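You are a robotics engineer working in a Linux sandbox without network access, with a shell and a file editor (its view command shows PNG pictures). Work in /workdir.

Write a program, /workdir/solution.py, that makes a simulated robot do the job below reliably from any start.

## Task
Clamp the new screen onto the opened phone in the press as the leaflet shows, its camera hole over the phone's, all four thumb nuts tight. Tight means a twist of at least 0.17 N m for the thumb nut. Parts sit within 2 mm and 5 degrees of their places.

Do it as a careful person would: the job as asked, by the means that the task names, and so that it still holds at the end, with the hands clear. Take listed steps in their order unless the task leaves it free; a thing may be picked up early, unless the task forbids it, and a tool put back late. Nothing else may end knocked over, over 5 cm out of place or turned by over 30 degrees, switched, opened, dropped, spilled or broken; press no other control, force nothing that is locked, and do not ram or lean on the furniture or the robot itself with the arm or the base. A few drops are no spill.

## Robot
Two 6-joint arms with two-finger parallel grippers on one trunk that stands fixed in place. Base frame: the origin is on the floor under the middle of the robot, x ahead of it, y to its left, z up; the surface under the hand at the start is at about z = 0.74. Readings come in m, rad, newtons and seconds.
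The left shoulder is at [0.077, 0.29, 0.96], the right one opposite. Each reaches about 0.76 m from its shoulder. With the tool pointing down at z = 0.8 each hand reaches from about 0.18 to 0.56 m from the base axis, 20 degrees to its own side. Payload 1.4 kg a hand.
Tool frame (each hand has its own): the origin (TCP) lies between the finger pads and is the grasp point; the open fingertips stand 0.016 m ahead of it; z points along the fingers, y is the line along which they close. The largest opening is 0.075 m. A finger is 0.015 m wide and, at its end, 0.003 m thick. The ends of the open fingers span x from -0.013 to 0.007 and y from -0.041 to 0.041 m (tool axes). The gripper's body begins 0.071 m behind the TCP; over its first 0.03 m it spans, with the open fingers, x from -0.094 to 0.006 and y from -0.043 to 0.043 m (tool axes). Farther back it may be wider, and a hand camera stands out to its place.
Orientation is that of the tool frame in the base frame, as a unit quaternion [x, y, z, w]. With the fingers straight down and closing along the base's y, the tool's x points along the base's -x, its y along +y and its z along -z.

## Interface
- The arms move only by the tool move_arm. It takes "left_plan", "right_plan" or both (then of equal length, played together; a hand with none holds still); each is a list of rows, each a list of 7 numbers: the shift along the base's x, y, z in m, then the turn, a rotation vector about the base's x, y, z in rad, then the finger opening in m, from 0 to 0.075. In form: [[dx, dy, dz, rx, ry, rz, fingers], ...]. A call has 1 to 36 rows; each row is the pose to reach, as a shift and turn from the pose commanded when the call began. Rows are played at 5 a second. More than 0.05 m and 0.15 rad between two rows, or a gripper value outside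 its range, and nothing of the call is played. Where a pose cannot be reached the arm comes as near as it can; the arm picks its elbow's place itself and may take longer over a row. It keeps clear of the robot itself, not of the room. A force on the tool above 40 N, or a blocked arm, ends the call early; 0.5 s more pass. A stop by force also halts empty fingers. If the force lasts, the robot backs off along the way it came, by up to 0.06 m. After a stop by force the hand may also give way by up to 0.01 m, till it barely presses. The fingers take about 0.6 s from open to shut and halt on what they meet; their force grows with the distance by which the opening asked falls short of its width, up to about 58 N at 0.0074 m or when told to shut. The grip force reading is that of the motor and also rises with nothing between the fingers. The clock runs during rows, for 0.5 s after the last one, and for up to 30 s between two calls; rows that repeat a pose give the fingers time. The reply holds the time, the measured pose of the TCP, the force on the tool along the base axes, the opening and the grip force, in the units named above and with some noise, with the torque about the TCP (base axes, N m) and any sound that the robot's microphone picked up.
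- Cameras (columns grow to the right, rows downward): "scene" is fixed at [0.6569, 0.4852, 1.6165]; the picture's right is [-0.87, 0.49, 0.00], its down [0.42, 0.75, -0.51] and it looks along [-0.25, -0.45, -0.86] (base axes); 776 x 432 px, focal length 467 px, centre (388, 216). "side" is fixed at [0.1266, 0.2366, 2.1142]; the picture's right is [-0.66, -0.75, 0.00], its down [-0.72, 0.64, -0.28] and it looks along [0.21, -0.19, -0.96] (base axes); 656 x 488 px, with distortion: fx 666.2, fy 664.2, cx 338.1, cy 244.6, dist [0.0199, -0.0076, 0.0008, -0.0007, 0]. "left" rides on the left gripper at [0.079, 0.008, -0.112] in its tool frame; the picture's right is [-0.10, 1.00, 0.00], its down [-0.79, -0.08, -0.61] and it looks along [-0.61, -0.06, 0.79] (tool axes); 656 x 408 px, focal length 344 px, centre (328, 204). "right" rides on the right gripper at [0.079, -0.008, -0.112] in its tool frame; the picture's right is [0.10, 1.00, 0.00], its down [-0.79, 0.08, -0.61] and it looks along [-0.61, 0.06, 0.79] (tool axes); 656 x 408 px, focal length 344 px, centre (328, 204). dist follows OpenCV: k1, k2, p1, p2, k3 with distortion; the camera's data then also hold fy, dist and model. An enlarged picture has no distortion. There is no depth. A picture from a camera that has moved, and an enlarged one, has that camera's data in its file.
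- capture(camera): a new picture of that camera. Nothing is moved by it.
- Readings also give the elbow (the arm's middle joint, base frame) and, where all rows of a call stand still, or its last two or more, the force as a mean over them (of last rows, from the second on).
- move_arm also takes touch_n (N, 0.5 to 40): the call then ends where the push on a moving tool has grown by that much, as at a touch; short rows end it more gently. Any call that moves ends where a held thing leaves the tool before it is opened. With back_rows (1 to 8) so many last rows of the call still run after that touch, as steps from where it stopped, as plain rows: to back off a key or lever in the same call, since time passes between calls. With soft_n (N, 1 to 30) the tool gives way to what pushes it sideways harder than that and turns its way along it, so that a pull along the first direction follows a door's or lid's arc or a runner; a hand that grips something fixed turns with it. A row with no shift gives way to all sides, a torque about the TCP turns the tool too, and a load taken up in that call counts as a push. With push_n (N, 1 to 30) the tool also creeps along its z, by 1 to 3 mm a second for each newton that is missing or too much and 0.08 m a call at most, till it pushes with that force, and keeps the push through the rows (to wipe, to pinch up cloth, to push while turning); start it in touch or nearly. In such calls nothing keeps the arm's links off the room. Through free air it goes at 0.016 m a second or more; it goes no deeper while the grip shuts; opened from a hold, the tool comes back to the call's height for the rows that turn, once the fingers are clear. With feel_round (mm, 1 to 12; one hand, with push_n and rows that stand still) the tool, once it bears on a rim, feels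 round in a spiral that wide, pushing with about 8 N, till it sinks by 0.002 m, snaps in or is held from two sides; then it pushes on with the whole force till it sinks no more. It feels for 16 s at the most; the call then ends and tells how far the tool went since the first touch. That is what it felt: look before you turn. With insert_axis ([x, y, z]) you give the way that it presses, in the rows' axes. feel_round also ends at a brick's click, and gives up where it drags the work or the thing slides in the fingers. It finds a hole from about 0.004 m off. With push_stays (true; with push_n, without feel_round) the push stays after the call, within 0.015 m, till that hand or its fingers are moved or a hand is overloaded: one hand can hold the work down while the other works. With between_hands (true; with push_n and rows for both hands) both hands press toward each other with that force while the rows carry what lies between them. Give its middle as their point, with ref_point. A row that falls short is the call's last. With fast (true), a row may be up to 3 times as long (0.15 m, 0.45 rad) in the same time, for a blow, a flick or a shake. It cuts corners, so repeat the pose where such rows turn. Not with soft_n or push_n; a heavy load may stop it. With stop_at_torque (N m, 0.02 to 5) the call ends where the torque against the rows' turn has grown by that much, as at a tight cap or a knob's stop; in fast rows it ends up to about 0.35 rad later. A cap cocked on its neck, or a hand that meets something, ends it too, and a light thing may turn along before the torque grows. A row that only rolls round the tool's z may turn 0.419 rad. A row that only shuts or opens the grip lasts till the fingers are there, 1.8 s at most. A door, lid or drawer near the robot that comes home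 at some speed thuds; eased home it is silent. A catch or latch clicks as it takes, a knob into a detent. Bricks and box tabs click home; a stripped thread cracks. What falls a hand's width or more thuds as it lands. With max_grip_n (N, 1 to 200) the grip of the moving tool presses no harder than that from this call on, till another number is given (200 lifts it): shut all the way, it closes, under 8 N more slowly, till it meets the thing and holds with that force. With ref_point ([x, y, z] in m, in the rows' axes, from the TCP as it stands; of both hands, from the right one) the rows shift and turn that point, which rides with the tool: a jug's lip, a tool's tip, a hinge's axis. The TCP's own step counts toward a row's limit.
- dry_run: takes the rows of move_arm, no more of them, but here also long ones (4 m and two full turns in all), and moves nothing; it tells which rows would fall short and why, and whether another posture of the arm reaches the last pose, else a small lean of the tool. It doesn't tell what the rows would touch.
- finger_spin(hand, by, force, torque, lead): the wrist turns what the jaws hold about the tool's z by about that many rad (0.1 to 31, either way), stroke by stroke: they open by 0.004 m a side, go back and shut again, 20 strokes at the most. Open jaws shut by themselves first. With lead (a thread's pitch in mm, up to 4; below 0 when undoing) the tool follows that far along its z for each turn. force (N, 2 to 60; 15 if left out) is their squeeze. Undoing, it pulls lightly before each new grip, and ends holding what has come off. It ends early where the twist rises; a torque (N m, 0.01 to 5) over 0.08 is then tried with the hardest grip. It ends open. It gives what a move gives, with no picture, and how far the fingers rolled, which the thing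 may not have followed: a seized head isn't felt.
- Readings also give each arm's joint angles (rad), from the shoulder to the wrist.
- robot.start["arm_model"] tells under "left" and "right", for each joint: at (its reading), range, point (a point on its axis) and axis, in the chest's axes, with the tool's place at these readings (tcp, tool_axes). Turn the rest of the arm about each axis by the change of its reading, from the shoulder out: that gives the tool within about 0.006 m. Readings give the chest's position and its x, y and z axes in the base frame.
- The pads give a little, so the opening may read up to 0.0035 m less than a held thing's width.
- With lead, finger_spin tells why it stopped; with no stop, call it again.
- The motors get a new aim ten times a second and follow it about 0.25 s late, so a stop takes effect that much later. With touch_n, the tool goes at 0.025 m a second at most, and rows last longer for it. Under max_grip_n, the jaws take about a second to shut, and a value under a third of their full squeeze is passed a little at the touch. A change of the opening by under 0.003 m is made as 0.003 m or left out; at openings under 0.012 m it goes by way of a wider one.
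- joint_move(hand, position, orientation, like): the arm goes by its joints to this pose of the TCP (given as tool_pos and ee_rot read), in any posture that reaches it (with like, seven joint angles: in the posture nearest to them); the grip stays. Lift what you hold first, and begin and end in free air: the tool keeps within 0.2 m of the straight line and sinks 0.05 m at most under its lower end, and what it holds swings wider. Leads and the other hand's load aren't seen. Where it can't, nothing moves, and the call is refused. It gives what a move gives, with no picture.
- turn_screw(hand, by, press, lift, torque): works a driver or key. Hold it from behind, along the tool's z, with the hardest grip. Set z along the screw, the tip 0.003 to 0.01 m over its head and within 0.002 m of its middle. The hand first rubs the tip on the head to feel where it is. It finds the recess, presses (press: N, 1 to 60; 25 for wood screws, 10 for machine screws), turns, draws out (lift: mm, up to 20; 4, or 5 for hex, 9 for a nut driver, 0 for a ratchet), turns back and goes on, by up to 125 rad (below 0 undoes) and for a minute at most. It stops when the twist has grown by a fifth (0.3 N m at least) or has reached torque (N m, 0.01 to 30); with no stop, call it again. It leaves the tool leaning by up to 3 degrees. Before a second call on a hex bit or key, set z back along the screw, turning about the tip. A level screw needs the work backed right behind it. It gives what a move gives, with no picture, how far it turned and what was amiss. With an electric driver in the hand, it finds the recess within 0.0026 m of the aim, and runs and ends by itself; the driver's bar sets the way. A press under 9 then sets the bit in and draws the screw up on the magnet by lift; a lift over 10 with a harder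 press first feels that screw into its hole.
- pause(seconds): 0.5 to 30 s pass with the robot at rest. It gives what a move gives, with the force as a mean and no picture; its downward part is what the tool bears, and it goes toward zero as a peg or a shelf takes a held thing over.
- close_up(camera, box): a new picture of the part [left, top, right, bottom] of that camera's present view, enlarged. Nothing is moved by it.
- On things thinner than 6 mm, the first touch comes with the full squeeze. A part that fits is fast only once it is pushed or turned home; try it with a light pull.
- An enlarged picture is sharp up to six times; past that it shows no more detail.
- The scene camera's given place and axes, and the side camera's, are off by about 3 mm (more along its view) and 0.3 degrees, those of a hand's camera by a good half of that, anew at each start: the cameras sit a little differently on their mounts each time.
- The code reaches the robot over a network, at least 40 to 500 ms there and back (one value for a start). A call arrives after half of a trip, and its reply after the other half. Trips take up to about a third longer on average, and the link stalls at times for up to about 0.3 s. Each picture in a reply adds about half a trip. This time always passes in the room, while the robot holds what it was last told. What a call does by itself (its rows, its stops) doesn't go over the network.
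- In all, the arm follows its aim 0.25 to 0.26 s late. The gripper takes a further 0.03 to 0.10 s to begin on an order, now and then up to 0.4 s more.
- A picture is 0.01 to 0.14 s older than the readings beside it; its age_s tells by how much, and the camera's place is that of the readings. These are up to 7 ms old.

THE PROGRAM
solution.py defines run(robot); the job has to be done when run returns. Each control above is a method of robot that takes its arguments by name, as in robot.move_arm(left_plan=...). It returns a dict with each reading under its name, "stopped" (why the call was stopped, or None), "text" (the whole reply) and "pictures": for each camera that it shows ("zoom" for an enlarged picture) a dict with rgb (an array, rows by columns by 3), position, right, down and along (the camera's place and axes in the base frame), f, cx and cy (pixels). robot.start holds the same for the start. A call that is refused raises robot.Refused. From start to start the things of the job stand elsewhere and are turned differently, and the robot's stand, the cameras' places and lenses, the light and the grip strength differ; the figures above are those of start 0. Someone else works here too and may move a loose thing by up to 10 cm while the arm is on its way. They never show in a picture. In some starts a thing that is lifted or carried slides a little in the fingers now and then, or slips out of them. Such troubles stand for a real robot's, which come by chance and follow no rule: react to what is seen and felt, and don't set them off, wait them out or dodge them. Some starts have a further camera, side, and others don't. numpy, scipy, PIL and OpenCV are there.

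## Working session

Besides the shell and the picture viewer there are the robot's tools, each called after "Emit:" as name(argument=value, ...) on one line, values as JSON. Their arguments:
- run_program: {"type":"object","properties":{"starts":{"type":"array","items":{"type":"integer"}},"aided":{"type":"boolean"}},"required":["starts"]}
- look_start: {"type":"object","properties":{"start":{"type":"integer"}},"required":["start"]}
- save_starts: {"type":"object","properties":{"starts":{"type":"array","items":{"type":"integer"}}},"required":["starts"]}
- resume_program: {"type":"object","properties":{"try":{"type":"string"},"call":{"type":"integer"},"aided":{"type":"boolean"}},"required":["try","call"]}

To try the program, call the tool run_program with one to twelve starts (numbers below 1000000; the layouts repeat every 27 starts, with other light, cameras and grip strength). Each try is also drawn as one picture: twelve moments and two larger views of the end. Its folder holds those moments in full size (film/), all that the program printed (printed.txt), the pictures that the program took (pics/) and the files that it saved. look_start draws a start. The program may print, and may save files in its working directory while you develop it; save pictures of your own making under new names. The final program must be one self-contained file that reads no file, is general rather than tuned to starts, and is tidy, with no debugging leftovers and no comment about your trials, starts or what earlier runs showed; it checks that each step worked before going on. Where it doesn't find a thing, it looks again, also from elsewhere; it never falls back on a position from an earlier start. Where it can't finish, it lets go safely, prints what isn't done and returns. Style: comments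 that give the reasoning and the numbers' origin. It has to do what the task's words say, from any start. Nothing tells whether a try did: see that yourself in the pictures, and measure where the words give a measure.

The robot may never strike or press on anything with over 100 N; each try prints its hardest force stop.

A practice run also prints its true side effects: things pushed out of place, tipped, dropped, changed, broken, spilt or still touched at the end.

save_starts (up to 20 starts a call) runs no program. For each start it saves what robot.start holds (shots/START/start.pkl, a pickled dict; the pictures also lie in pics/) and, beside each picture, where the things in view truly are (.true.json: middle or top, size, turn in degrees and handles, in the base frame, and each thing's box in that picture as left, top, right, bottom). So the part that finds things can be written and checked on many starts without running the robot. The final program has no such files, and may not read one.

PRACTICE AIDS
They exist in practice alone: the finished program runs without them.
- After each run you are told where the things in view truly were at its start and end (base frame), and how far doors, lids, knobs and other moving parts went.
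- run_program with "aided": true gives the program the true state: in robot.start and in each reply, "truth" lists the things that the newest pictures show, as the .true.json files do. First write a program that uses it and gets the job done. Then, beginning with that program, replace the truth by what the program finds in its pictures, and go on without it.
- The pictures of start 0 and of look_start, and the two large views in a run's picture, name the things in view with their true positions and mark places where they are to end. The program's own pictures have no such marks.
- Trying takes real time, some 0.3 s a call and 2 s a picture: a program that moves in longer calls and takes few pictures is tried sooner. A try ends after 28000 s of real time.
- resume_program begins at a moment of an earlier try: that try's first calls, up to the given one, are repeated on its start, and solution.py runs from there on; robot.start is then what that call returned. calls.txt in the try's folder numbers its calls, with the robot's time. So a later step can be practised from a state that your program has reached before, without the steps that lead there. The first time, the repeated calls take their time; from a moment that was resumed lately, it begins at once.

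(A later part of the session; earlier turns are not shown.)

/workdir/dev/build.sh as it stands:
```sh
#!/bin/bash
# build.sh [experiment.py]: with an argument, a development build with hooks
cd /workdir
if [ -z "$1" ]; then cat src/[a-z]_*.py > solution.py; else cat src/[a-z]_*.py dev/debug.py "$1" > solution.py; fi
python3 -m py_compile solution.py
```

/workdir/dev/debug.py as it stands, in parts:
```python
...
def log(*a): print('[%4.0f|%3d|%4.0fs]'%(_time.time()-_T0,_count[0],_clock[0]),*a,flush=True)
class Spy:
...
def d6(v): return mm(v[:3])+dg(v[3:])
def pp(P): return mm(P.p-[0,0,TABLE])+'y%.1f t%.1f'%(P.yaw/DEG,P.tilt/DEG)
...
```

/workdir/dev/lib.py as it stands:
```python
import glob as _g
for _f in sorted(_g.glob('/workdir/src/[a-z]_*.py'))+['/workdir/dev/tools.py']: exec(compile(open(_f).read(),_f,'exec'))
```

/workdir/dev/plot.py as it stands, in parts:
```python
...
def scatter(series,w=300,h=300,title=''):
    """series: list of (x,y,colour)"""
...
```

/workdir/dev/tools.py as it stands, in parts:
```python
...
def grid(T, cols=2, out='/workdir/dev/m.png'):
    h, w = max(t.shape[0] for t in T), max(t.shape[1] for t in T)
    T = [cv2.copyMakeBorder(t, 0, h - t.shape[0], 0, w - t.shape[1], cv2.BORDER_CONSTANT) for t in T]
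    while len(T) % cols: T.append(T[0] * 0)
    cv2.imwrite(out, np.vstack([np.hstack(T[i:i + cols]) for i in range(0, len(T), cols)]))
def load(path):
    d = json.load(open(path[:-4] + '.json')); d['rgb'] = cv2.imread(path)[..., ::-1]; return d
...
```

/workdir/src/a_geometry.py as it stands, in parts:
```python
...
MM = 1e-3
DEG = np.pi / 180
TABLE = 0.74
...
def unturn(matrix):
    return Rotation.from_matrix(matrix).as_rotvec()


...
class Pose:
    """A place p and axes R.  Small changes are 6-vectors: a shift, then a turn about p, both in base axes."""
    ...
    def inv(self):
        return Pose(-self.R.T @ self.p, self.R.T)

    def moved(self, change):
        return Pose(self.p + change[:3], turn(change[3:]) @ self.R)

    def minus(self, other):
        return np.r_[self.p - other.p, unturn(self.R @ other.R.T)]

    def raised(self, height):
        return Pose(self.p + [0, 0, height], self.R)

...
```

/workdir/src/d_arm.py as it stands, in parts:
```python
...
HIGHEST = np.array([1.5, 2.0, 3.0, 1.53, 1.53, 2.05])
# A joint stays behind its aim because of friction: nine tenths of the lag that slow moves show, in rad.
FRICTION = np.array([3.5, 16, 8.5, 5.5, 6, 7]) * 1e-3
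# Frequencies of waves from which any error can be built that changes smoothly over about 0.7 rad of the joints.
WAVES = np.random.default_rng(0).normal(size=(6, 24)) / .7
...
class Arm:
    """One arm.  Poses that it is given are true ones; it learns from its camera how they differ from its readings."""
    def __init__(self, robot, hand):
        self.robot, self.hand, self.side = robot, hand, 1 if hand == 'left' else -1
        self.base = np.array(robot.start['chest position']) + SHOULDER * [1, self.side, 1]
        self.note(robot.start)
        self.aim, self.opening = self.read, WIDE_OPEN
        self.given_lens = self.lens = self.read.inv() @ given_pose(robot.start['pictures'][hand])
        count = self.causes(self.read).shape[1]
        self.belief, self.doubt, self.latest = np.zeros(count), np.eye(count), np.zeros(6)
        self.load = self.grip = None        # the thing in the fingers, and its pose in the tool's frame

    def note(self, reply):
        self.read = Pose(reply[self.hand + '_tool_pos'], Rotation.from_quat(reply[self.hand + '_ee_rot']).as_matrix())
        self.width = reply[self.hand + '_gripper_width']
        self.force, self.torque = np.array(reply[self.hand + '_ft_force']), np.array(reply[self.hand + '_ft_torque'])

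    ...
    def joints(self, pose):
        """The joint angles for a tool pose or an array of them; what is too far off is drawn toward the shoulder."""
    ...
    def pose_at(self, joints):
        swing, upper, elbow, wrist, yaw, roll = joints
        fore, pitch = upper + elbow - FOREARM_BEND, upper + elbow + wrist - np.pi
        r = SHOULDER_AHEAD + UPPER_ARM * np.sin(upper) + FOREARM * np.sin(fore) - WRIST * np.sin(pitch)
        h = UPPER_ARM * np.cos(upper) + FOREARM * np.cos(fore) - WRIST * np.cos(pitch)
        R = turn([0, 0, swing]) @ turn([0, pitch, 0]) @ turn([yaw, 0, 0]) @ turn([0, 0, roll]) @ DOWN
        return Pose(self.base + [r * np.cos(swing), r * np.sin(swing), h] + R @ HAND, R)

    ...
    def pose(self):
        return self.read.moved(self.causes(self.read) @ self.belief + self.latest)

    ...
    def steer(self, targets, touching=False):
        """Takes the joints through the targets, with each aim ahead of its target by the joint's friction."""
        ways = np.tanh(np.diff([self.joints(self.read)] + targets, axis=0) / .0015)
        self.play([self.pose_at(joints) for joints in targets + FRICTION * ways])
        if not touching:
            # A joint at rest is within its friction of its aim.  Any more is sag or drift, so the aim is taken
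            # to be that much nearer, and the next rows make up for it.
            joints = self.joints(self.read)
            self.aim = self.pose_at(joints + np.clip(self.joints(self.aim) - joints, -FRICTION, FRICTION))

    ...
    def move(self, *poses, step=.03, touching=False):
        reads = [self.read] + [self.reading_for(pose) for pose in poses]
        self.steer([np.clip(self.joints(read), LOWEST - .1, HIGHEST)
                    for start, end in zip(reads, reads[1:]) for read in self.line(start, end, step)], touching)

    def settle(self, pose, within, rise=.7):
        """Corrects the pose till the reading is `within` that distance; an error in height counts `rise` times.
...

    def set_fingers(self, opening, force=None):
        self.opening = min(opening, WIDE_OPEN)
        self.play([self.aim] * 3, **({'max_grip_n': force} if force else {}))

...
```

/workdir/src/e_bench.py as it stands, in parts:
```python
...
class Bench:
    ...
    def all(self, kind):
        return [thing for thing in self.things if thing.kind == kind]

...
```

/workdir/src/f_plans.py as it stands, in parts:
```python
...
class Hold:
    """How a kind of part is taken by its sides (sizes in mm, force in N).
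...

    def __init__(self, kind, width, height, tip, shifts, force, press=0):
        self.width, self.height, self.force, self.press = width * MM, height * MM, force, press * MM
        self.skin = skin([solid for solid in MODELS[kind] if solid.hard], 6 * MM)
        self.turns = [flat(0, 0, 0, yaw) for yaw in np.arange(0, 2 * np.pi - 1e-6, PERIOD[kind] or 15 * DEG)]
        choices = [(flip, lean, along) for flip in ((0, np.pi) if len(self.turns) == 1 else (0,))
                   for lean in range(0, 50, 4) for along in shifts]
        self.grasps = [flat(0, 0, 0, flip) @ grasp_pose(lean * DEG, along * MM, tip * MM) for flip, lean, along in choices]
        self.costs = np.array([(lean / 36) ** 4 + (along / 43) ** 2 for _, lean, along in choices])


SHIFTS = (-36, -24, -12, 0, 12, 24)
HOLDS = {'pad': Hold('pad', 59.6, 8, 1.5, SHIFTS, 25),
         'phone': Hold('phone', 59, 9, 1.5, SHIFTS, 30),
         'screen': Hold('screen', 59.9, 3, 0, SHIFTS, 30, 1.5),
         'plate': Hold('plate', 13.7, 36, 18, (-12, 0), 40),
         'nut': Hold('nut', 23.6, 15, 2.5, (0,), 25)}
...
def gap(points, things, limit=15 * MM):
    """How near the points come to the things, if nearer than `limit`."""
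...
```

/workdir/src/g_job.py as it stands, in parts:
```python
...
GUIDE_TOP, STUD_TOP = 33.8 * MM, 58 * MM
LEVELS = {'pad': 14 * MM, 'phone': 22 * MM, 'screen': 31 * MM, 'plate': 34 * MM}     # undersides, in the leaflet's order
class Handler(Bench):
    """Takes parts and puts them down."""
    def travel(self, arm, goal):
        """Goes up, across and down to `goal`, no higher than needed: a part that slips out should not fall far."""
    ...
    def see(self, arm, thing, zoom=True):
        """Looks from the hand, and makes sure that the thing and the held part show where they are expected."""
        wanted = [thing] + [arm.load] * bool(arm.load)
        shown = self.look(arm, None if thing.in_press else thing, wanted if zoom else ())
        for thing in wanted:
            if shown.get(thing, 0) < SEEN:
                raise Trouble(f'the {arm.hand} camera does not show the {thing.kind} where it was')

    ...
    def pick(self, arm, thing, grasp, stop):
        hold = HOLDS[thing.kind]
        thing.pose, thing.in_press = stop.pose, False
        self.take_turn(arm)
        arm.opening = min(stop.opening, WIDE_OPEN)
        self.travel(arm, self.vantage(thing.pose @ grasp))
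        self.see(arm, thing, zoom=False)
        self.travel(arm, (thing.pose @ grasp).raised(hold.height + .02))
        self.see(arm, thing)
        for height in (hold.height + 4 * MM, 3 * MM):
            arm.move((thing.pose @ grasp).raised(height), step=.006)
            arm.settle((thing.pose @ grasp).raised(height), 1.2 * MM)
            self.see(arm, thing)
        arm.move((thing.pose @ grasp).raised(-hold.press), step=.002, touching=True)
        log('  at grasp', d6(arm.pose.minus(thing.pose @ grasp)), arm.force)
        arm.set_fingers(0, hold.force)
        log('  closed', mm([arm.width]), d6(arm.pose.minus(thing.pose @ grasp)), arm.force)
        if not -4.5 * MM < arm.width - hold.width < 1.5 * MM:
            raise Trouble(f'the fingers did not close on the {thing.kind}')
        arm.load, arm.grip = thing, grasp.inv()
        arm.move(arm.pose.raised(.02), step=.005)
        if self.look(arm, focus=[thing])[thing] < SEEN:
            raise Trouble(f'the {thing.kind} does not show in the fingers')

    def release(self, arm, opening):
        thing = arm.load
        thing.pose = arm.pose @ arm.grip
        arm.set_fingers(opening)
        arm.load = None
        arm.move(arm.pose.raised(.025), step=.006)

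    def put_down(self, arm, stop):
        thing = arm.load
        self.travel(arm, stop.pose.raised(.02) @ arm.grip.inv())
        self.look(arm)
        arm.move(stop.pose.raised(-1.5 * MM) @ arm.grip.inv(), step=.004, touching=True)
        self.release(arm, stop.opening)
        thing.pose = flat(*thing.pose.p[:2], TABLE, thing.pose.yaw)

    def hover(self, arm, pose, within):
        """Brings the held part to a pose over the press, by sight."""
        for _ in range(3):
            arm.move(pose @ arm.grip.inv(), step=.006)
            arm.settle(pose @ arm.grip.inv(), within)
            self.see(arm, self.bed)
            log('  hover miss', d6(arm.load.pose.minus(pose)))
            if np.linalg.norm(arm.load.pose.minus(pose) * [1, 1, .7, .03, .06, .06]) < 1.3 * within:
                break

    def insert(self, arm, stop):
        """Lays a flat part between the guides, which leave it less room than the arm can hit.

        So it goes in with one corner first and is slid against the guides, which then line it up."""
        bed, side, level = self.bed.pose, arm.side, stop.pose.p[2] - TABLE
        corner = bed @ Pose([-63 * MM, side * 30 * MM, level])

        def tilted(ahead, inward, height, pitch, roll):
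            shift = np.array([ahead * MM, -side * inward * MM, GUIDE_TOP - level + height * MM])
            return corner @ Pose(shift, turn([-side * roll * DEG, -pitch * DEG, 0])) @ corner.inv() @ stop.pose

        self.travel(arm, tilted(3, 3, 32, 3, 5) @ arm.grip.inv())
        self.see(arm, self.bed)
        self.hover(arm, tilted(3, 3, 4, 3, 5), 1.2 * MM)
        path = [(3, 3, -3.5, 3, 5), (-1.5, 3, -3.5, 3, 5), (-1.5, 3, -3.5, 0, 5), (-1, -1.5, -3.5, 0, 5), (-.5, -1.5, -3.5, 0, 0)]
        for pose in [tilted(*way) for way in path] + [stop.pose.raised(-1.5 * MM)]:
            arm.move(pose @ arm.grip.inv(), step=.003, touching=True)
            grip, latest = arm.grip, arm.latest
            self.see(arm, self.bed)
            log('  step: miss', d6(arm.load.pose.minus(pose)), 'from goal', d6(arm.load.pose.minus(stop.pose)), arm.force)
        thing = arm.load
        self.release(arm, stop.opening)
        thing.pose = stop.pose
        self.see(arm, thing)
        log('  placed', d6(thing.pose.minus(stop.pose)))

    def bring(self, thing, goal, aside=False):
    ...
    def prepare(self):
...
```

```bash
cd /workdir; cat > dev/an8.py <<'E'
exec(open('/workdir/dev/lib.py').read())
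exec(open('/workdir/dev/plot.py').read())
class FakeRobot:
    def __init__(s,n): s.start=pickle.load(open(f'/workdir/shots/{n}/start.pkl','rb'))
out={}
for run in ('025_start0','025_start7'):
  D=pickle.load(open(f'/workdir/runs/{run}/x4.pkl','rb'))
  for hand in ('right','left'):
    arm=Arm(FakeRobot(0),hand); d=[x for x in D if x['hand']==hand]; arm.base=d[0]['base']
    P=lambda k:[Pose(*x[k]) for x in d]
    r1,r2,t1,t2,aim,goal=map(P,('r1','r2','t1','t2','aim','goal'))
    def J(q): return np.array([arm.pose_at(q+1e-5*k).minus(arm.pose_at(q))/1e-5 for k in np.eye(6)]).T
    q1=np.array([arm.joints(r) for r in r1]); q2=np.array([arm.joints(r) for r in r2]); qa=np.array([arm.joints(r) for r in aim]); qg=np.array([arm.joints(r) for r in goal]); q0=np.array([x['q0'] for x in d])
    e=np.array([t.minus(r) for t,r in zip(t1,r1)]); e-=e.mean(0)
    eq=np.array([np.linalg.solve(J(q),x) for q,x in zip(q1,e)])
    tau=np.array([J(q).T@x['f2'] for q,x in zip(q1,d)]); tau1=np.array([J(q).T@x['f1'] for q,x in zip(q1,d)])
    print(run,hand,'q',q1.mean(0)); print(' err sd mm',e[:,:3].std(0)*1e3,'deg',e[:,3:].std(0)/DEG,' in joints mrad',eq.std(0)*1e3)
    m=np.array([r.minus(g) for r,g in zip(r1,goal)]); print(' read miss sd',m[:,:3].std(0)*1e3,' mean',m[:,:3].mean(0)*1e3,' later motion sd',np.array([a.p-b.p for a,b in zip(r2,r1)]).std(0)*1e3, 'true miss sd',(m+e)[:,:3].std(0)*1e3)
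    print(' tau sd',tau.std(0),' lag sd',(qa-q1).std(0)*1e3)
    print(' corr eq~tau',np.array([np.corrcoef(eq[:,j],tau1[:,j])[0,1] for j in range(6)]),' eq~lag',np.array([np.corrcoef(eq[:,j],(qa-q1)[:,j])[0,1] for j in range(6)]),' eq~dir',np.array([np.corrcoef(eq[:,j],np.tanh((q1-q0)[:,j]/.003))[0,1] for j in range(6)]))
    out[run,hand]=dict(e=e,eq=eq,tau=tau,tau1=tau1,lag=qa-q1,dq=q1-q0,want=qg-q0,q=q1,m=m)
pickle.dump(out,open('/workdir/dev/an8.pkl','wb'))
E
python3 dev/an8.py; cat dev/plot.py
```

```text
025_start0 right q [ 0.82  1.05  0.95  0.63 -0.43 -0.78]
 err sd mm [0.98 1.09 0.72] deg [0.08 0.09 0.14]  in joints mrad [2.46 2.13 3.73 2.98 1.77 1.3 ]
 read miss sd [1.09 1.3  2.72]  mean [ 0.26 -0.09  0.04]  later motion sd [0.16 0.15 0.2 ] true miss sd [1.65 2.1  2.99]
 tau sd [0.29 0.32 0.42 0.36 0.09 0.06]  lag sd [ 3.85 16.92 13.08  9.33  6.68  6.65]
 corr eq~tau [-0.1  -0.2  -0.09  0.03 -0.06  0.23]  eq~lag [-0.78 -0.2   0.41  0.29 -0.07 -0.23]  eq~dir [-0.74 -0.53  0.04 -0.16 -0.13 -0.5 ]
025_start0 left q [-0.46  0.86  1.27  0.7   0.14  0.41]
 err sd mm [0.47 0.89 0.44] deg [0.06 0.07 0.1 ]  in joints mrad [2.15 1.24 1.75 1.56 1.24 1.07]
 read miss sd [0.88 0.73 1.12]  mean [-0.    0.04 -0.12]  later motion sd [0.24 0.26 0.22] true miss sd [1.05 1.21 1.24]
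 tau sd [0.25 0.28 0.45 0.35 0.09 0.04]  lag sd [ 3.82 16.39 11.35  8.86  7.41  7.62]
 corr eq~tau [ 0.27 -0.12 -0.27  0.04  0.07  0.12]  eq~lag [-0.67 -0.44  0.27  0.09 -0.32 -0.39]  eq~dir [-0.84 -0.54 -0.02 -0.29 -0.63 -0.51]
025_start7 right q [ 0.62  0.92  1.15  0.67 -0.24 -0.6 ]
 err sd mm [0.73 1.21 0.71] deg [0.08 0.09 0.13]  in joints mrad [2.6  1.44 2.66 2.56 1.45 1.2 ]
 read miss sd [1.12 1.18 1.89]  mean [-0.02  0.1  -0.17]  later motion sd [0.15 0.21 0.32] true miss sd [1.38 2.14 2.27]
 tau sd [0.25 0.35 0.49 0.37 0.08 0.05]  lag sd [ 3.77 16.71 10.98  9.06  6.63  6.94]
 corr eq~tau [ 0.12 -0.1  -0.25  0.09  0.13 -0.05]  eq~lag [-0.79 -0.46  0.33  0.19 -0.31 -0.48]  eq~dir [-0.74 -0.52  0.27  0.24 -0.58 -0.62]
025_start7 left q [-0.65  1.01  0.99  0.82  0.23  0.61]
 err sd mm [0.63 0.86 0.5 ] deg [0.08 0.07 0.12]  in joints mrad [1.93 1.5  2.07 1.74 1.15 1.11]
 read miss sd [1.17 1.03 2.1 ]  mean [-0.05  0.06 -0.07]  later motion sd [0.2  0.27 0.2 ] true miss sd [1.43 1.43 2.29]
 tau sd [0.28 0.32 0.45 0.38 0.09 0.05]  lag sd [ 3.5  17.7  14.22 11.45  7.36  7.64]
 corr eq~tau [-0.14 -0.39 -0.03  0.02 -0.06 -0.21]  eq~lag [-0.73 -0.64 -0.08  0.08 -0.35 -0.27]  eq~dir [-0.79 -0.66 -0.21 -0.2  -0.54 -0.55]
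import cv2,numpy as np
def scatter(series,w=300,h=300,title=''):
    """series: list of (x,y,colour)"""
    im=np.full((h,w,3),255,np.uint8)
    X=np.concatenate([np.ravel(s[0]) for s in series]);Y=np.concatenate([np.ravel(s[1]) for s in series])
    x0,x1,y0,y1=X.min(),X.max()+1e-9,Y.min(),Y.max()+1e-9
    f=lambda x,y:(int(25+(x-x0)/(x1-x0)*(w-35)),int(h-20-(y-y0)/(y1-y0)*(h-40)))
    def ticks(a,b):
        s=10**np.floor(np.log10((b-a)/3)); s*=[1,2,5,10][np.searchsorted([1.5,3.5,7.5],(b-a)/5/s)]
        return np.arange(np.ceil(a/s)*s,b,s)
    for t in ticks(x0,x1): cv2.line(im,f(t,y0),f(t,y1),(220,)*3); cv2.putText(im,'%g'%round(t,6),(f(t,y0)[0]-8,h-5),0,.35,(0,0,0))
    for t in ticks(y0,y1): cv2.line(im,f(x0,t),f(x1,t),(220,)*3); cv2.putText(im,'%g'%round(t,6),(0,f(x0,t)[1]+3),0,.35,(0,0,0))
    for s in series:
        P=[f(x,y) for x,y in zip(np.ravel(s[0]),np.ravel(s[1]))]
        for p in P: cv2.circle(im,p,2,s[2],-1)
        if len(s)>3: cv2.polylines(im,[np.array(P)],False,s[2])
    cv2.putText(im,title,(30,12),0,.45,(0,0,0)); return im
```

```bash
cd /workdir; cat > dev/an9.py <<'E'
exec(open('/workdir/dev/lib.py').read())
exec(open('/workdir/dev/plot.py').read())
o=pickle.load(open('/workdir/dev/an8.pkl','rb')); C=[(255,0,0),(0,150,0),(0,0,255),(200,0,200)]
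T=[]
for j in range(5): T.append(scatter([(np.clip(v['want'][:,j]*1e3,-40,40),(v['dq']-v['want'])[:,j]*1e3,c) for v,c in zip(o.values(),C)],260,240,'miss vs want j%d'%j))
for j in range(5): T.append(scatter([(np.clip(v['dq'][:,j]*1e3,-40,40),v['lag'][:,j]*1e3,c) for v,c in zip(o.values(),C)],260,240,'lag vs dq j%d'%j))
for j in range(5): T.append(scatter([(np.clip(v['dq'][:,j]*1e3,-40,40),v['eq'][:,j]*1e3,c) for v,c in zip(o.values(),C)],260,240,'true-read vs dq j%d'%j))
grid(T,5)
E
python3 dev/an9.py
```

```text
(no output)
```

View /workdir/dev/m.png

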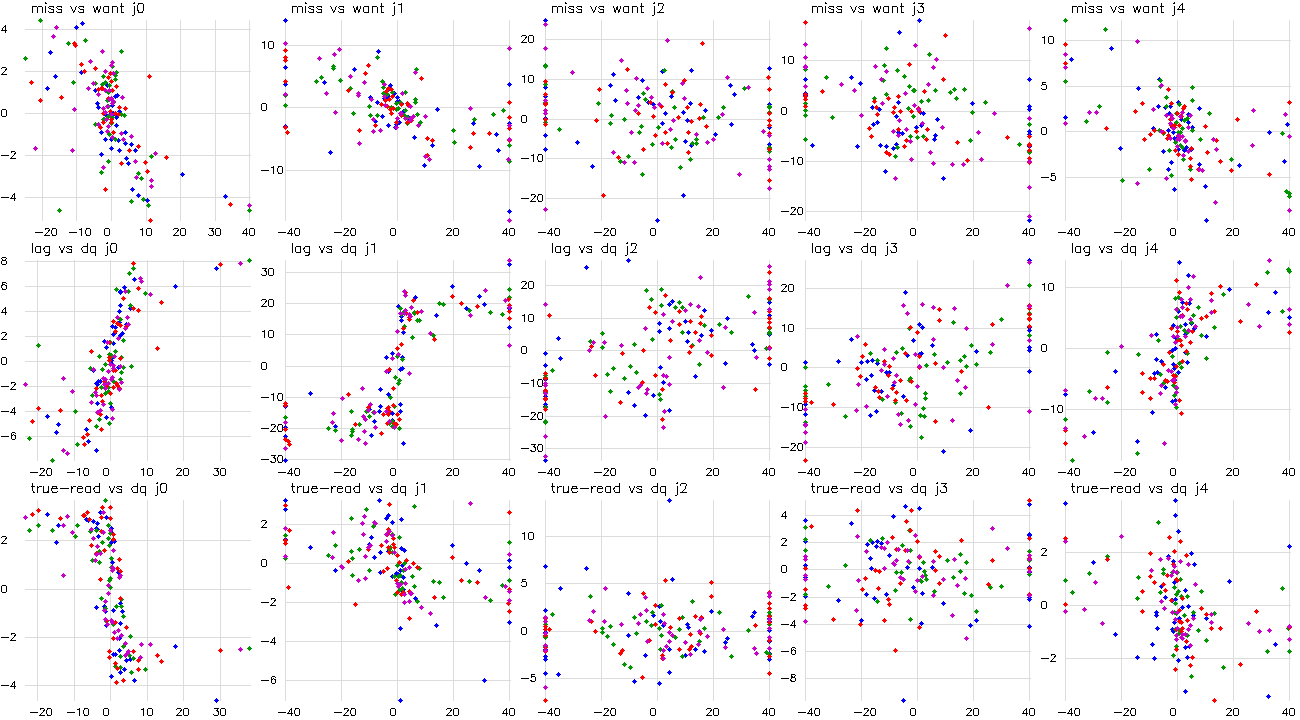

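```bash
cd /workdir; cat > dev/an10.py <<'E'
exec(open('/workdir/dev/lib.py').read())
o=pickle.load(open('/workdir/dev/an8.pkl','rb'))
def state(q,B):
    b=0;out=[]
    for d in np.diff(np.r_[q[0],q]): b=np.clip(b-d,-B,B); out.append(b)
    return np.array(out)
for j in range(6):
    row=[]
    for k,v in o.items():
        best=None
        for B in np.arange(0,5,.25)*1e-3:
            b=state(v['q'][:,j],B); A=np.c_[np.ones(len(b)),v['q']-v['q'].mean(0)][3:]; y=(v['eq'][:,j]-b)[3:]
            r=(y-A@np.linalg.lstsq(A,y,rcond=None)[0]).std()
            if B==0: r0=r
            if best is None or r<best[0]: best=(r,B)
        big=np.abs(v['dq'][:,j])>.010
        row.append('B%.2f sd %.2f>%.2f lag %4.1f+-%.1f'%(best[1]*1e3,r0*1e3,best[0]*1e3,(v['lag'][big,j]*np.sign(v['dq'][big,j])).mean()*1e3,(v['lag'][big,j]*np.sign(v['dq'][big,j])).std()*1e3))
    print(j,' | '.join(row))
E
python3 dev/an10.py 2>/dev/null
```

```text
0 B3.00 sd 1.87>0.35 lag  5.7+-1.0 | B2.25 sd 1.64>0.50 lag  5.2+-3.8 | B3.00 sd 1.98>0.37 lag  4.3+-2.0 | B2.25 sd 1.52>0.48 lag  4.7+-2.6
1 B1.00 sd 1.37>1.03 lag 19.8+-6.1 | B1.00 sd 1.17>0.92 lag 18.5+-3.3 | B0.75 sd 1.24>0.99 lag 17.7+-5.0 | B1.00 sd 1.26>0.97 lag 18.3+-6.7
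2 B0.00 sd 2.86>2.86 lag  5.1+-12.0 | B0.25 sd 1.64>1.63 lag  7.9+-7.2 | B0.00 sd 2.31>2.31 lag  7.0+-8.0 | B0.50 sd 1.88>1.84 lag  9.6+-11.8
3 B0.00 sd 2.38>2.38 lag  4.6+-7.8 | B0.50 sd 1.41>1.37 lag  5.9+-6.4 | B0.00 sd 1.96>1.96 lag  6.5+-7.4 | B0.25 sd 1.61>1.58 lag  6.7+-10.3
4 B0.75 sd 0.94>0.69 lag  8.0+-4.1 | B1.00 sd 0.90>0.78 lag  8.5+-5.9 | B1.00 sd 1.02>0.85 lag  7.9+-3.7 | B0.75 sd 0.95>0.75 lag  7.7+-4.1
5 B0.50 sd 1.02>0.91 lag  7.3+-2.7 | B0.75 sd 0.96>0.84 lag  8.6+-4.2 | B0.50 sd 0.77>0.69 lag  8.6+-2.5 | B0.25 sd 0.80>0.78 lag  9.2+-3.9
```

```bash
cd /workdir; python3 - <<'E'
s=open('src/d_arm.py').read()
s=s.replace('''# A joint stays behind its aim because of friction: nine tenths of the lag that slow moves show, in rad.
FRICTION = np.array([3.5, 16, 8.5, 5.5, 6, 7]) * 1e-3
''','''# A link stays behind its motor by the gear's play, and the motor behind its aim because of friction.  These are
# the lags that slow moves to and fro show in the readings and in the hand's pictures, in rad.
PLAY = np.array([2.6, 1, 0, 0, .9, .5]) * 1e-3
LAG = np.array([4.7, 17.5, 8, 5.7, 7.5, 8]) * 1e-3 + PLAY
''')
s=s.replace('''        self.note(robot.start)
''','''        self.motors, self.slack = None, np.zeros(6)
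        self.note(robot.start)
''')
s=s.replace('''        self.read = Pose(reply[self.hand + '_tool_pos'], Rotation.from_quat(reply[self.hand + '_ee_rot']).as_matrix())
''','''        """Takes in the readings; the pose is corrected for the play, which follows from how the motors moved."""
        told = Pose(reply[self.hand + '_tool_pos'], Rotation.from_quat(reply[self.hand + '_ee_rot']).as_matrix())
        before, self.motors = self.motors, self.joints(told)
        if before is not None:
            self.slack = np.clip(self.slack + before - self.motors, -PLAY, PLAY)
        self.read = told.moved(self.pose_at(self.motors + self.slack).minus(self.pose_at(self.motors)))
''')
s=s.replace("FRICTION * ways","LAG * ways").replace("-FRICTION, FRICTION","-LAG, LAG").replace("by the joint's friction","by the joint's lag").replace("within its friction of","within its lag of")
s=s.replace('''    def set_fingers(''','''    def touch_down(self, pose):
        """Lowers the tool to a pose where it meets something.  Aiming 3 mm beyond presses with about 5 N."""
        for depth in np.array([3, 4.5, 6]) * MM:
            self.move(pose.raised(-depth), step=.003, touching=True)
            if self.pose.p[2] < pose.p[2] + .5 * MM:
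                break

    def set_fingers(''')
open('src/d_arm.py','w').write(s)
s=open('src/f_plans.py').read()
s=s.replace("force, press=0):\n        self.width, self.height, self.force, self.press = width * MM, height * MM, force, press * MM","force):\n        self.width, self.height, self.tip, self.force = width * MM, height * MM, tip * MM, force")
s=s.replace("Hold('screen', 59.9, 3, 0, SHIFTS, 30, 1.5)","Hold('screen', 59.9, 3, 0, SHIFTS, 30)").replace("59.6, 8, 1.5,","59.6, 8, 0,").replace("59, 9, 1.5,","59, 9, 0,")
open('src/f_plans.py','w').write(s)
s=open('src/g_job.py').read()
old=s[s.index("        for height in (hold.height + 4 * MM, 3 * MM):"):s.index("        log('  at grasp'")]
s=s.replace(old,'''        for _ in range(3):
            arm.move((thing.pose @ grasp).raised(hold.height - hold.tip + 4 * MM), step=.006)
            arm.settle((thing.pose @ grasp).raised(hold.height - hold.tip + 4 * MM), 1.2 * MM, rise=.4)
            self.see(arm, thing)
            if np.linalg.norm(arm.pose.minus(thing.pose @ grasp) * [.5, 1, 0, .03, .03, .03]) < 1.5 * MM:
                break
        if hold.tip:
            arm.move(thing.pose @ grasp, step=.004)
            arm.settle(thing.pose @ grasp, 1.2 * MM, rise=1)
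        else:
            arm.touch_down(thing.pose @ grasp)
''')
old=s[s.index("        self.travel(arm, tilted(3, 3, 32"):s.index("        thing = arm.load\n        self.release(arm, stop.opening)")]
s=s.replace(old,'''        def state():
            rel = corner.inv() @ arm.load.pose @ stop.pose.inv() @ corner
            w = unturn(rel.R) / DEG
            return np.array([rel.p[0] / MM, -side * rel.p[1] / MM, (rel.p[2] - GUIDE_TOP + level) / MM, -w[1], -side * w[0], w[2]])

        deep, pitch, roll = (-6, 3, 6) if arm.load.kind == 'screen' else (-7, 4, 8)
        self.travel(arm, tilted(4, 4, 32, pitch, roll) @ arm.grip.inv())
        self.see(arm, self.bed)
        for attempt in range(REPEAT):
            self.hover(arm, tilted(4, 4, 4, pitch, roll), 1.3 * MM)
            path = [(4, 4, deep, pitch, roll), (-3, 4, deep, pitch, roll), (-2, 4, deep, 0, roll), (-1, -3, deep, 0, roll), (0, -2, deep, 0, 0)]
            out = []
            for way in path:
                arm.move(tilted(*way) @ arm.grip.inv(), step=.004, touching=True)
                self.see(arm, self.bed)
                out.append(str(state())+' %.0fN' % np.linalg.norm(arm.force))
            arm.touch_down(stop.pose @ arm.grip.inv())
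            self.see(arm, self.bed)
            log('\\n     '.join(['attempt']+out), '\\n   end', d6(arm.load.pose.minus(stop.pose)), arm.force, 'grip', pp(arm.grip.inv().raised(TABLE)))
            if attempt < REPEAT - 1:
                arm.move(stop.pose.raised(GUIDE_TOP - level + 8 * MM) @ arm.grip.inv(), step=.004)
                self.see(arm, self.bed)
''')
s=s.replace("            log('  hover miss', d6(arm.load.pose.minus(pose)))\n","")
s=s.replace("arm.move(stop.pose.raised(-1.5 * MM) @ arm.grip.inv(), step=.004, touching=True)\n        self.release","arm.touch_down(stop.pose @ arm.grip.inv())\n        self.release")
open('src/g_job.py','w').write(s)
E
cat > dev/x3.py <<'E'
REPEAT=2
def run(robot):
    B=Handler(Spy(robot)); LOOKLOG[0]=False
    try:
        B.prepare()
        for kind in ('pad','phone','screen'):
            S=B.all('screen')[0]
            if kind=='phone' and gap(B.all('phone')[0].pose.raised(.004)(HOLDS['phone'].skin),[S])<.012: B.bring(S,B.bed.pose.raised(.031),True)
            th=B.all(kind)[0]; B.bring(th,B.bed.pose.raised(LEVELS[kind])); th.in_press=True
    except Trouble as e: log('TROUBLE',e)
E
dev/build.sh dev/x3.py
```

```text
(no output)
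```

Emit:
run_program(starts=[0], aided=true)

```text
start 0: the program ran to its end; ended at 194 s after 124 calls; force stops 0; side effects: none; picture: runs/026_start0/film.png
truly, at the start (base frame, m): red press pad middle [0.515, -0.192, 0.748], turned -95.0 degrees; gold opened phone middle [0.535, 0.25, 0.748], turned -84.0 degrees; white-rimmed screen middle [0.53, 0.26, 0.754], turned -175.0 degrees; clear press plate middle [0.525, -0.085, 0.762], turned -95.0 degrees; thumb nut middle [0.426, -0.033, 0.751], turned -95.0 degrees; thumb nut middle [0.421, -0.085, 0.751], turned -95.0 degrees; thumb nut middle [0.416, -0.137, 0.751], turned -95.0 degrees; thumb nut middle [0.411, -0.188, 0.751], turned -95.0 degrees; screen press bed middle [0.51, 0.09, 0.769], turned -90.0 degrees; blue parts tray middle [0.53, 0.296, 0.745], turned -84.0 degrees; blue parts tray middle [0.497, -0.118, 0.745], turned -95.0 degrees
truly, at the end (base frame, m): red press pad middle [0.517, 0.091, 0.768], turned -90.0 degrees; gold opened phone middle [0.533, 0.248, 0.748], turned -84.0 degrees; white-rimmed screen middle [0.305, 0.185, 0.742], turned -30.0 degrees; clear press plate middle [0.528, -0.085, 0.762], turned -95.0 degrees; thumb nut middle [0.428, -0.034, 0.751], turned -95.0 degrees; thumb nut middle [0.423, -0.086, 0.751], turned -95.0 degrees; thumb nut middle [0.419, -0.138, 0.751], turned -95.0 degrees; thumb nut middle [0.415, -0.19, 0.751], turned -95.0 degrees; blue parts tray middle [0.531, 0.296, 0.745], turned -84.0 degrees; screen press bed middle [0.51, 0.09, 0.769], turned -90.0 degrees; screen press leaflet middle [0.777, 0.136, 0.873], turned -94.0 degrees; blue parts tray middle [0.5, -0.119, 0.745], turned -95.0 degrees
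[  15|  8|   6s] judge phone 0.40 (537.1 248.4 3.2)y-173.9 t0.2
[  22| 15|   6s] calibrate left True (-1.5 0.6 -1.0)(-0.1 -0.0 0.1)
[  30| 20|  21s] calibrate right True (-1.7 -0.5 0.3)(-0.0 -0.0 0.0)
[  41| 25|  35s] plan pad r lean 36 along   0 hd   -5 c 0.0 o72 -> (0.51 0.09    0) c 0.5 o72
[  57| 35|  51s]   at grasp (6.6 -0.5 6.2)(-0.0 -2.0 -0.3) [-2.5  0.1  4.2]
[  59| 36|  53s]   closed (57.2) (5.0 -0.6 0.0)(-0.1 -1.4 -0.2) [-0.4 -0.6  1.7]
[ 104| 64|  89s] attempt
     [ 2.2  1.1 -6.7  3.6  7.4 -0.2] 1N
     [ 2.4  3.3 -8.3  5.1  8.6 -0.7] 5N
     [ 1.9  3.9 -5.5  1.3  8.3 -0.6] 3N
     [ 1.9  2.6 -5.6  1.3  9.2 -0.2] 4N
     [ 2.  -1.  -4.7  0.4  1.2 -0. ] 2N 
   end (2.4 -0.8 -1.2)(0.4 -0.5 -0.3) [-1.2 -2.2  0.7] grip (-8.7 -0.1 18.0)y-179.7 t143.3
[ 168| 86| 121s] attempt
     [ 6.1  6.8 -2.   4.6  8.7  0.1] 1N
     [ 2.2  3.  -6.2  4.7  8.3 -0.4] 4N
     [ 0.5  5.3 -2.9  0.6  8.6 -0. ] 2N
     [ 1.9 -0.1 -6.8  0.8  8.7 -0.2] 2N
     [ 5.1 -1.8 -2.3  0.7  0.9 -0. ] 4N 
   end (9.4 1.9 17.7)(1.4 -2.0 0.0) [-1.2 -0.5  7.2] grip (-8.3 -0.1 17.8)y-179.8 t143.2
[ 178| 89| 126s]   placed (6.5 0.5 10.6)(0.8 -9.6 0.2)
[ 179| 89| 126s] plan screen l lean  0 along  -0 hd   95 c 0.1 o72 -> (0.31 0.18   60) c 0.0 o72
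[ 201|101| 148s]   at grasp (1.5 0.4 -0.1)(0.1 0.0 -0.1) [-1.   0.8  2.5]
[ 206|102| 150s]   closed (59.0) (1.8 0.4 -0.0)(0.1 0.0 -0.0) [ 1.8 -0.1  3.2]
[ 252|112| 173s] plan phone l lean 20 along   0 hd    6 c 0.0 o71 -> (0.51 0.09    0) c 0.1 o71
[ 272|120| 187s]   at grasp (-0.7 0.4 0.3)(-0.1 -0.1 0.2) [-1.6  0.5  3.6]
[ 274|121| 189s]   closed (59.2) (1.2 0.4 0.2)(-0.1 -0.5 0.1) [-1.2  0.3  3.1]
[ 281|124| 194s]    reply: stopped in row 6 (left hand): the held thing left the tool; the commanded pose is now the measured one ['stopped in row 6 (left hand): the held thing left the tool; the commanded pose is now the measured one']
[ 281|124| 194s] TROUBLE the left arm stopped: stopped in row 6 (left hand): the held thing left the tool; the commanded pose is now the measured one
```

```bash
cd /workdir; cut -c1-200 runs/026_start0/printed.txt | head -60
```

```text
[  15|  8|   6s] judge phone 0.40 (537.1 248.4 3.2)y-173.9 t0.2
[  22| 15|   6s] calibrate left True (-1.5 0.6 -1.0)(-0.1 -0.0 0.1)
[  30| 20|  21s] calibrate right True (-1.7 -0.5 0.3)(-0.0 -0.0 0.0)
[  41| 25|  35s] plan pad r lean 36 along   0 hd   -5 c 0.0 o72 -> (0.51 0.09    0) c 0.5 o72
[  57| 35|  51s]   at grasp (6.6 -0.5 6.2)(-0.0 -2.0 -0.3) [-2.5  0.1  4.2]
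[  59| 36|  53s]   closed (57.2) (5.0 -0.6 0.0)(-0.1 -1.4 -0.2) [-0.4 -0.6  1.7]
[ 104| 64|  89s] attempt
     [ 2.2  1.1 -6.7  3.6  7.4 -0.2] 1N
     [ 2.4  3.3 -8.3  5.1  8.6 -0.7] 5N
     [ 1.9  3.9 -5.5  1.3  8.3 -0.6] 3N
     [ 1.9  2.6 -5.6  1.3  9.2 -0.2] 4N
     [ 2.  -1.  -4.7  0.4  1.2 -0. ] 2N 
   end (2.4 -0.8 -1.2)(0.4 -0.5 -0.3) [-1.2 -2.2  0.7] grip (-8.7 -0.1 18.0)y-179.7 t143.3
[ 168| 86| 121s] attempt
     [ 6.1  6.8 -2.   4.6  8.7  0.1] 1N
     [ 2.2  3.  -6.2  4.7  8.3 -0.4] 4N
     [ 0.5  5.3 -2.9  0.6  8.6 -0. ] 2N
     [ 1.9 -0.1 -6.8  0.8  8.7 -0.2] 2N
     [ 5.1 -1.8 -2.3  0.7  0.9 -0. ] 4N 
   end (9.4 1.9 17.7)(1.4 -2.0 0.0) [-1.2 -0.5  7.2] grip (-8.3 -0.1 17.8)y-179.8 t143.2
[ 178| 89| 126s]   placed (6.5 0.5 10.6)(0.8 -9.6 0.2)
[ 179| 89| 126s] plan screen l lean  0 along  -0 hd   95 c 0.1 o72 -> (0.31 0.18   60) c 0.0 o72
[ 201|101| 148s]   at grasp (1.5 0.4 -0.1)(0.1 0.0 -0.1) [-1.   0.8  2.5]
[ 206|102| 150s]   closed (59.0) (1.8 0.4 -0.0)(0.1 0.0 -0.0) [ 1.8 -0.1  3.2]
[ 252|112| 173s] plan phone l lean 20 along   0 hd    6 c 0.0 o71 -> (0.51 0.09    0) c 0.1 o71
[ 272|120| 187s]   at grasp (-0.7 0.4 0.3)(-0.1 -0.1 0.2) [-1.6  0.5  3.6]
[ 274|121| 189s]   closed (59.2) (1.2 0.4 0.2)(-0.1 -0.5 0.1) [-1.2  0.3  3.1]
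[ 281|124| 194s]    reply: stopped in row 6 (left hand): the held thing left the tool; the commanded pose is now the measured one ['stopped in row 6 (left hand): the held thing left the tool; the comm
[ 281|124| 194s] TROUBLE the left arm stopped: stopped in row 6 (left hand): the held thing left the tool; the commanded pose is now the measured one
```

```bash
cd /workdir; ls runs/026_start0/v*look* | sed 's/.*\/v//;s/_look.jpg//' | tr '\n' ' '; cat dev/mont.py; python3 - <<'E'
exec(open('/workdir/dev/lib.py').read())
import glob
f=sorted(glob.glob('/workdir/runs/026_start0/v*look*'))
g=lambda n:cv2.imread(min(f,key=lambda x:abs(int(x.split('/v')[-1][:3])-n)))
grid([g(38),g(55),g(64),g(123)],2)
E
```

```text
017 019 023 025 027 029 032 038 042 050 052 054 056 058 060 064 066 072 074 076 078 080 082 086 089 093 095 100 104 109 114 116 119 123 import sys, cv2, numpy as np
out=sys.argv[1]; cols=int(sys.argv[2]); fs=sys.argv[3:]
ims=[cv2.imread(f) for f in fs]
h=max(i.shape[0] for i in ims); w=max(i.shape[1] for i in ims)
T=[]
for f,i in zip(fs,ims):
    c=np.zeros((h,w,3),np.uint8); c[:i.shape[0],:i.shape[1]]=i
    cv2.putText(c,f.split('/')[-1][:-4],(4,14),0,0.45,(0,255,255),1); T.append(c)
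while len(T)%cols: T.append(T[0]*0)
cv2.imwrite(out,np.vstack([np.hstack(T[i:i+cols]) for i in range(0,len(T),cols)]))
```

View /workdir/dev/m.png

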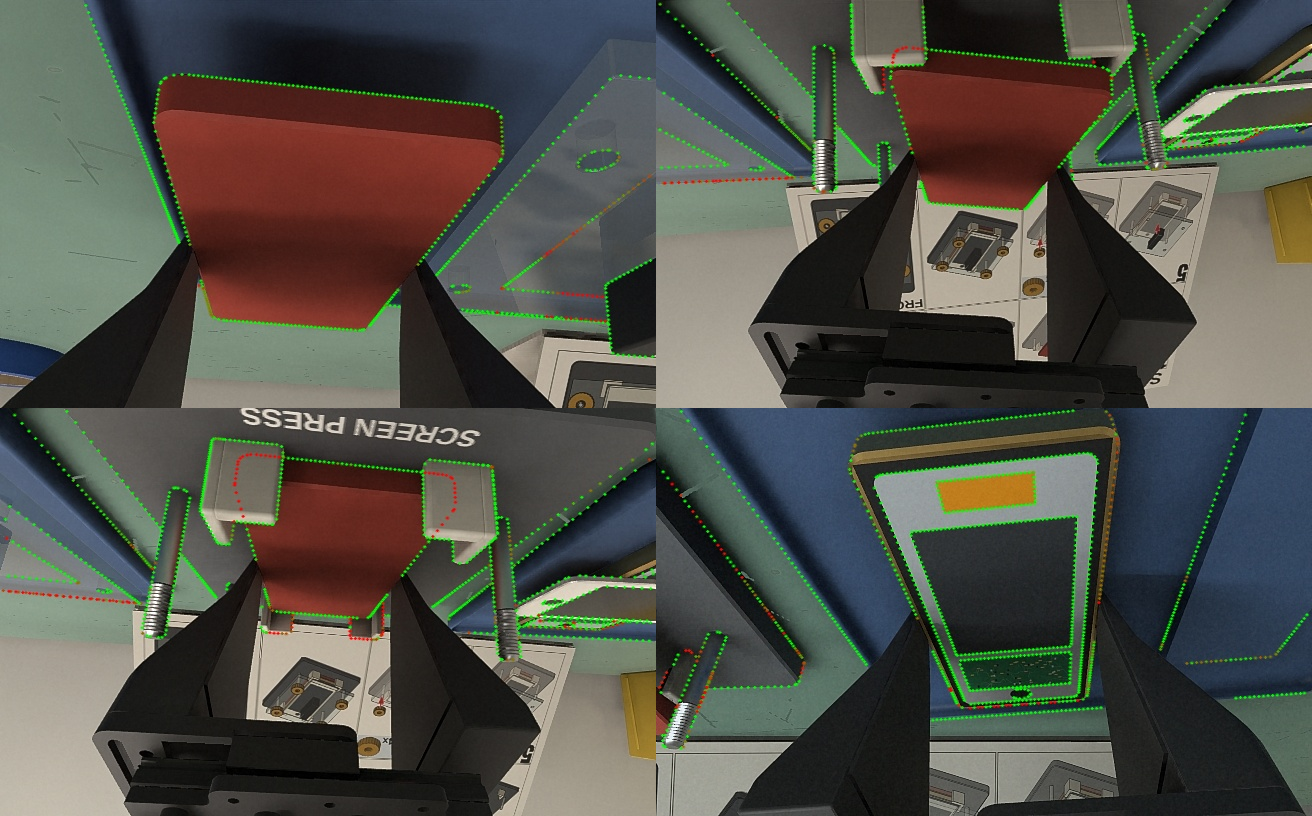

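```bash
cd /workdir; cat > dev/an11.py <<'E'
exec(open('/workdir/dev/lib.py').read())
class FakeRobot:
    def __init__(s,n): s.start=pickle.load(open(f'/workdir/shots/{n}/start.pkl','rb'))
L=np.array([4.7,17.5,8,5.7,7.5,8])*1e-3
for run in ('025_start0','025_start7'):
  D=pickle.load(open(f'/workdir/runs/{run}/x4.pkl','rb'))
  for hand in ('right','left'):
    arm=Arm(FakeRobot(0),hand); d=[x for x in D if x['hand']==hand]; arm.base=d[0]['base']
    P=lambda k:[Pose(*x[k]) for x in d]
    r1,r2,aim,aim2=map(P,('r1','r2','aim','aim2'))
    c=[aim[0]]
    for k in range(1,len(d)): c.append(c[-1].moved(aim[k].minus(aim2[k-1])))
    def J(q): return np.array([arm.pose_at(q+1e-5*k).minus(arm.pose_at(q))/1e-5 for k in np.eye(6)]).T
    q1=np.array([arm.joints(r) for r in r1]); q0=np.array([x['q0'] for x in d]); qc=np.array([arm.joints(r) for r in c]); dq=q1-q0
    res=qc-q1-L*np.sign(dq); ok=(np.abs(dq[:,1:4])>.006).all(1)
    cart=np.array([J(q)[:,1:4]@r[1:4] for q,r in zip(q1[ok],res[ok])]); rad=np.cos(q1[ok,0])*cart[:,0]+np.sin(q1[ok,0])*cart[:,1]
    nat=(dq[ok,1]*dq[ok,2]<0)&(dq[ok,3]*dq[ok,2]<0)
    print(run,hand,'n',ok.sum(),nat.sum(),'joint res sd',res[ok,1:4].std(0)*1e3,'radial sd %.2f z sd %.2f | natural %.2f %.2f'%(rad.std()*1e3,cart[:,2].std()*1e3,rad[nat].std()*1e3,cart[nat,2].std()*1e3))
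    print('   radial',rad*1e3); print('   z',cart[:,2]*1e3)
    bias=np.array([a.minus(b) for a,b in zip(aim,c)]); print('   bias drift sd',bias[:,:3].std(0)*1e3)
    tau=np.array([J(q).T@(x['f2']) for q,x in zip(q1,d)]); lag=qc-q1
    print('   K',np.array([np.polyfit(lag[:,j],tau[:,j],1)[0] for j in range(6)]),'corr',np.array([np.corrcoef(lag[:,j],tau[:,j])[0,1] for j in range(6)]))
E
python3 dev/an11.py | sed 's/  */ /g'; ls runs/026_start0/pics | sed -n '20,34p' | tr '\n' ' '
```

```text
025_start0 right n 20 20 joint res sd [3.53 7.15 5.36] radial sd 0.49 z sd 0.90 | natural 0.49 0.90
 radial [-0.65 -1.03 -2.25 -1. -0.81 -1.12 -1.12 -1.35 -1.8 -1.94 -0.32 -1.66 -1.09 -1.41 -1.4 -1.02 -1.14 -2.09 -1.63 -0.68]
 z [ 2.63 2.24 1.02 2.92 2.46 -1.09 1.5 1.34 0.99 0.79 1.59 0.46 1.79 2.09 0.63 0.53 1.38 1.53 1.06 2.23]
 bias drift sd [0.91 0.92 1.72]
 K [-19.16 5.73 -26.92 31.14 -1.97 -3.99] corr [-0.26 0.28 -0.69 0.65 -0.15 -0.39]
025_start0 left n 18 17 joint res sd [3.11 6.11 4.7 ] radial sd 0.77 z sd 0.82 | natural 0.79 0.83
 radial [-0.06 -0.62 0.41 1.16 0.55 0.02 1.18 -0.63 -0.12 0.53 1.02 0.96 0.51 -0.66 -0.15 0.05 0.01 -1.99]
 z [ 0.12 -0.64 -0.17 1.66 0.95 1.43 1.99 -0.21 1.92 0.94 -0.16 0.34 0.73 -0.18 -0.39 1.45 0.16 0.33]
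 bias drift sd [0.62 0.44 0.55]
 K [-13.25 5.25 -27.45 24.92 0.34 -0.83] corr [-0.18 0.3 -0.62 0.54 0.03 -0.16]
025_start7 right n 18 15 joint res sd [3.3 5.35 4.54] radial sd 0.52 z sd 0.83 | natural 0.35 0.83
 radial [-1.77 -1.53 -1.88 -2.88 -1.85 -0.9 -1.19 -1.89 -2.05 -1.5 -1.66 -1.91 -1.67 -2.71 -2.34 -2.01 -1.48 -0.84]
 z [0.5 0.55 0.28 2.81 2.03 1.44 0.84 2.29 1.01 1.58 1.13 1.68 2.87 1.23 1.04 0.37 2.91 1.89]
 bias drift sd [0.79 0.75 1.04]
 K [-19.71 10.19 -40.38 26.39 1.89 -2.33] corr [-0.28 0.46 -0.77 0.52 0.13 -0.32]
025_start7 left n 20 20 joint res sd [3.53 7.83 6.15] radial sd 0.89 z sd 0.95 | natural 0.89 0.95
 radial [ 0.3 0.22 0.16 2.79 0.94 0.66 0.21 0.18 0.6 1.2 0.22 0.89 0.97 0.42 -1.27 -0.27 0.24 2.05 -0.35 -0.89]
 z [ 0.3 -0.6 0.07 1.46 0. 0.87 0.51 -0.52 0.5 2.21 0.89 1.08 -0.22 0.3 -1.71 -1.55 -0.23 0.82 -0.48 -1.07]
 bias drift sd [0.81 0.68 1.47]
 K [ -4.12 7.03 -25.82 22.95 -0.85 0.99] corr [-0.05 0.37 -0.65 0.53 -0.06 0.15]
009_zoom.png 010_zoom.json 010_zoom.png 012_zoom.json 012_zoom.png 013_zoom.json 013_zoom.png 014_zoom.json 014_zoom.png 015_zoom.json 015_zoom.png 016_zoom.json 016_zoom.png 017_zoom.json 017_zoom.png 
```

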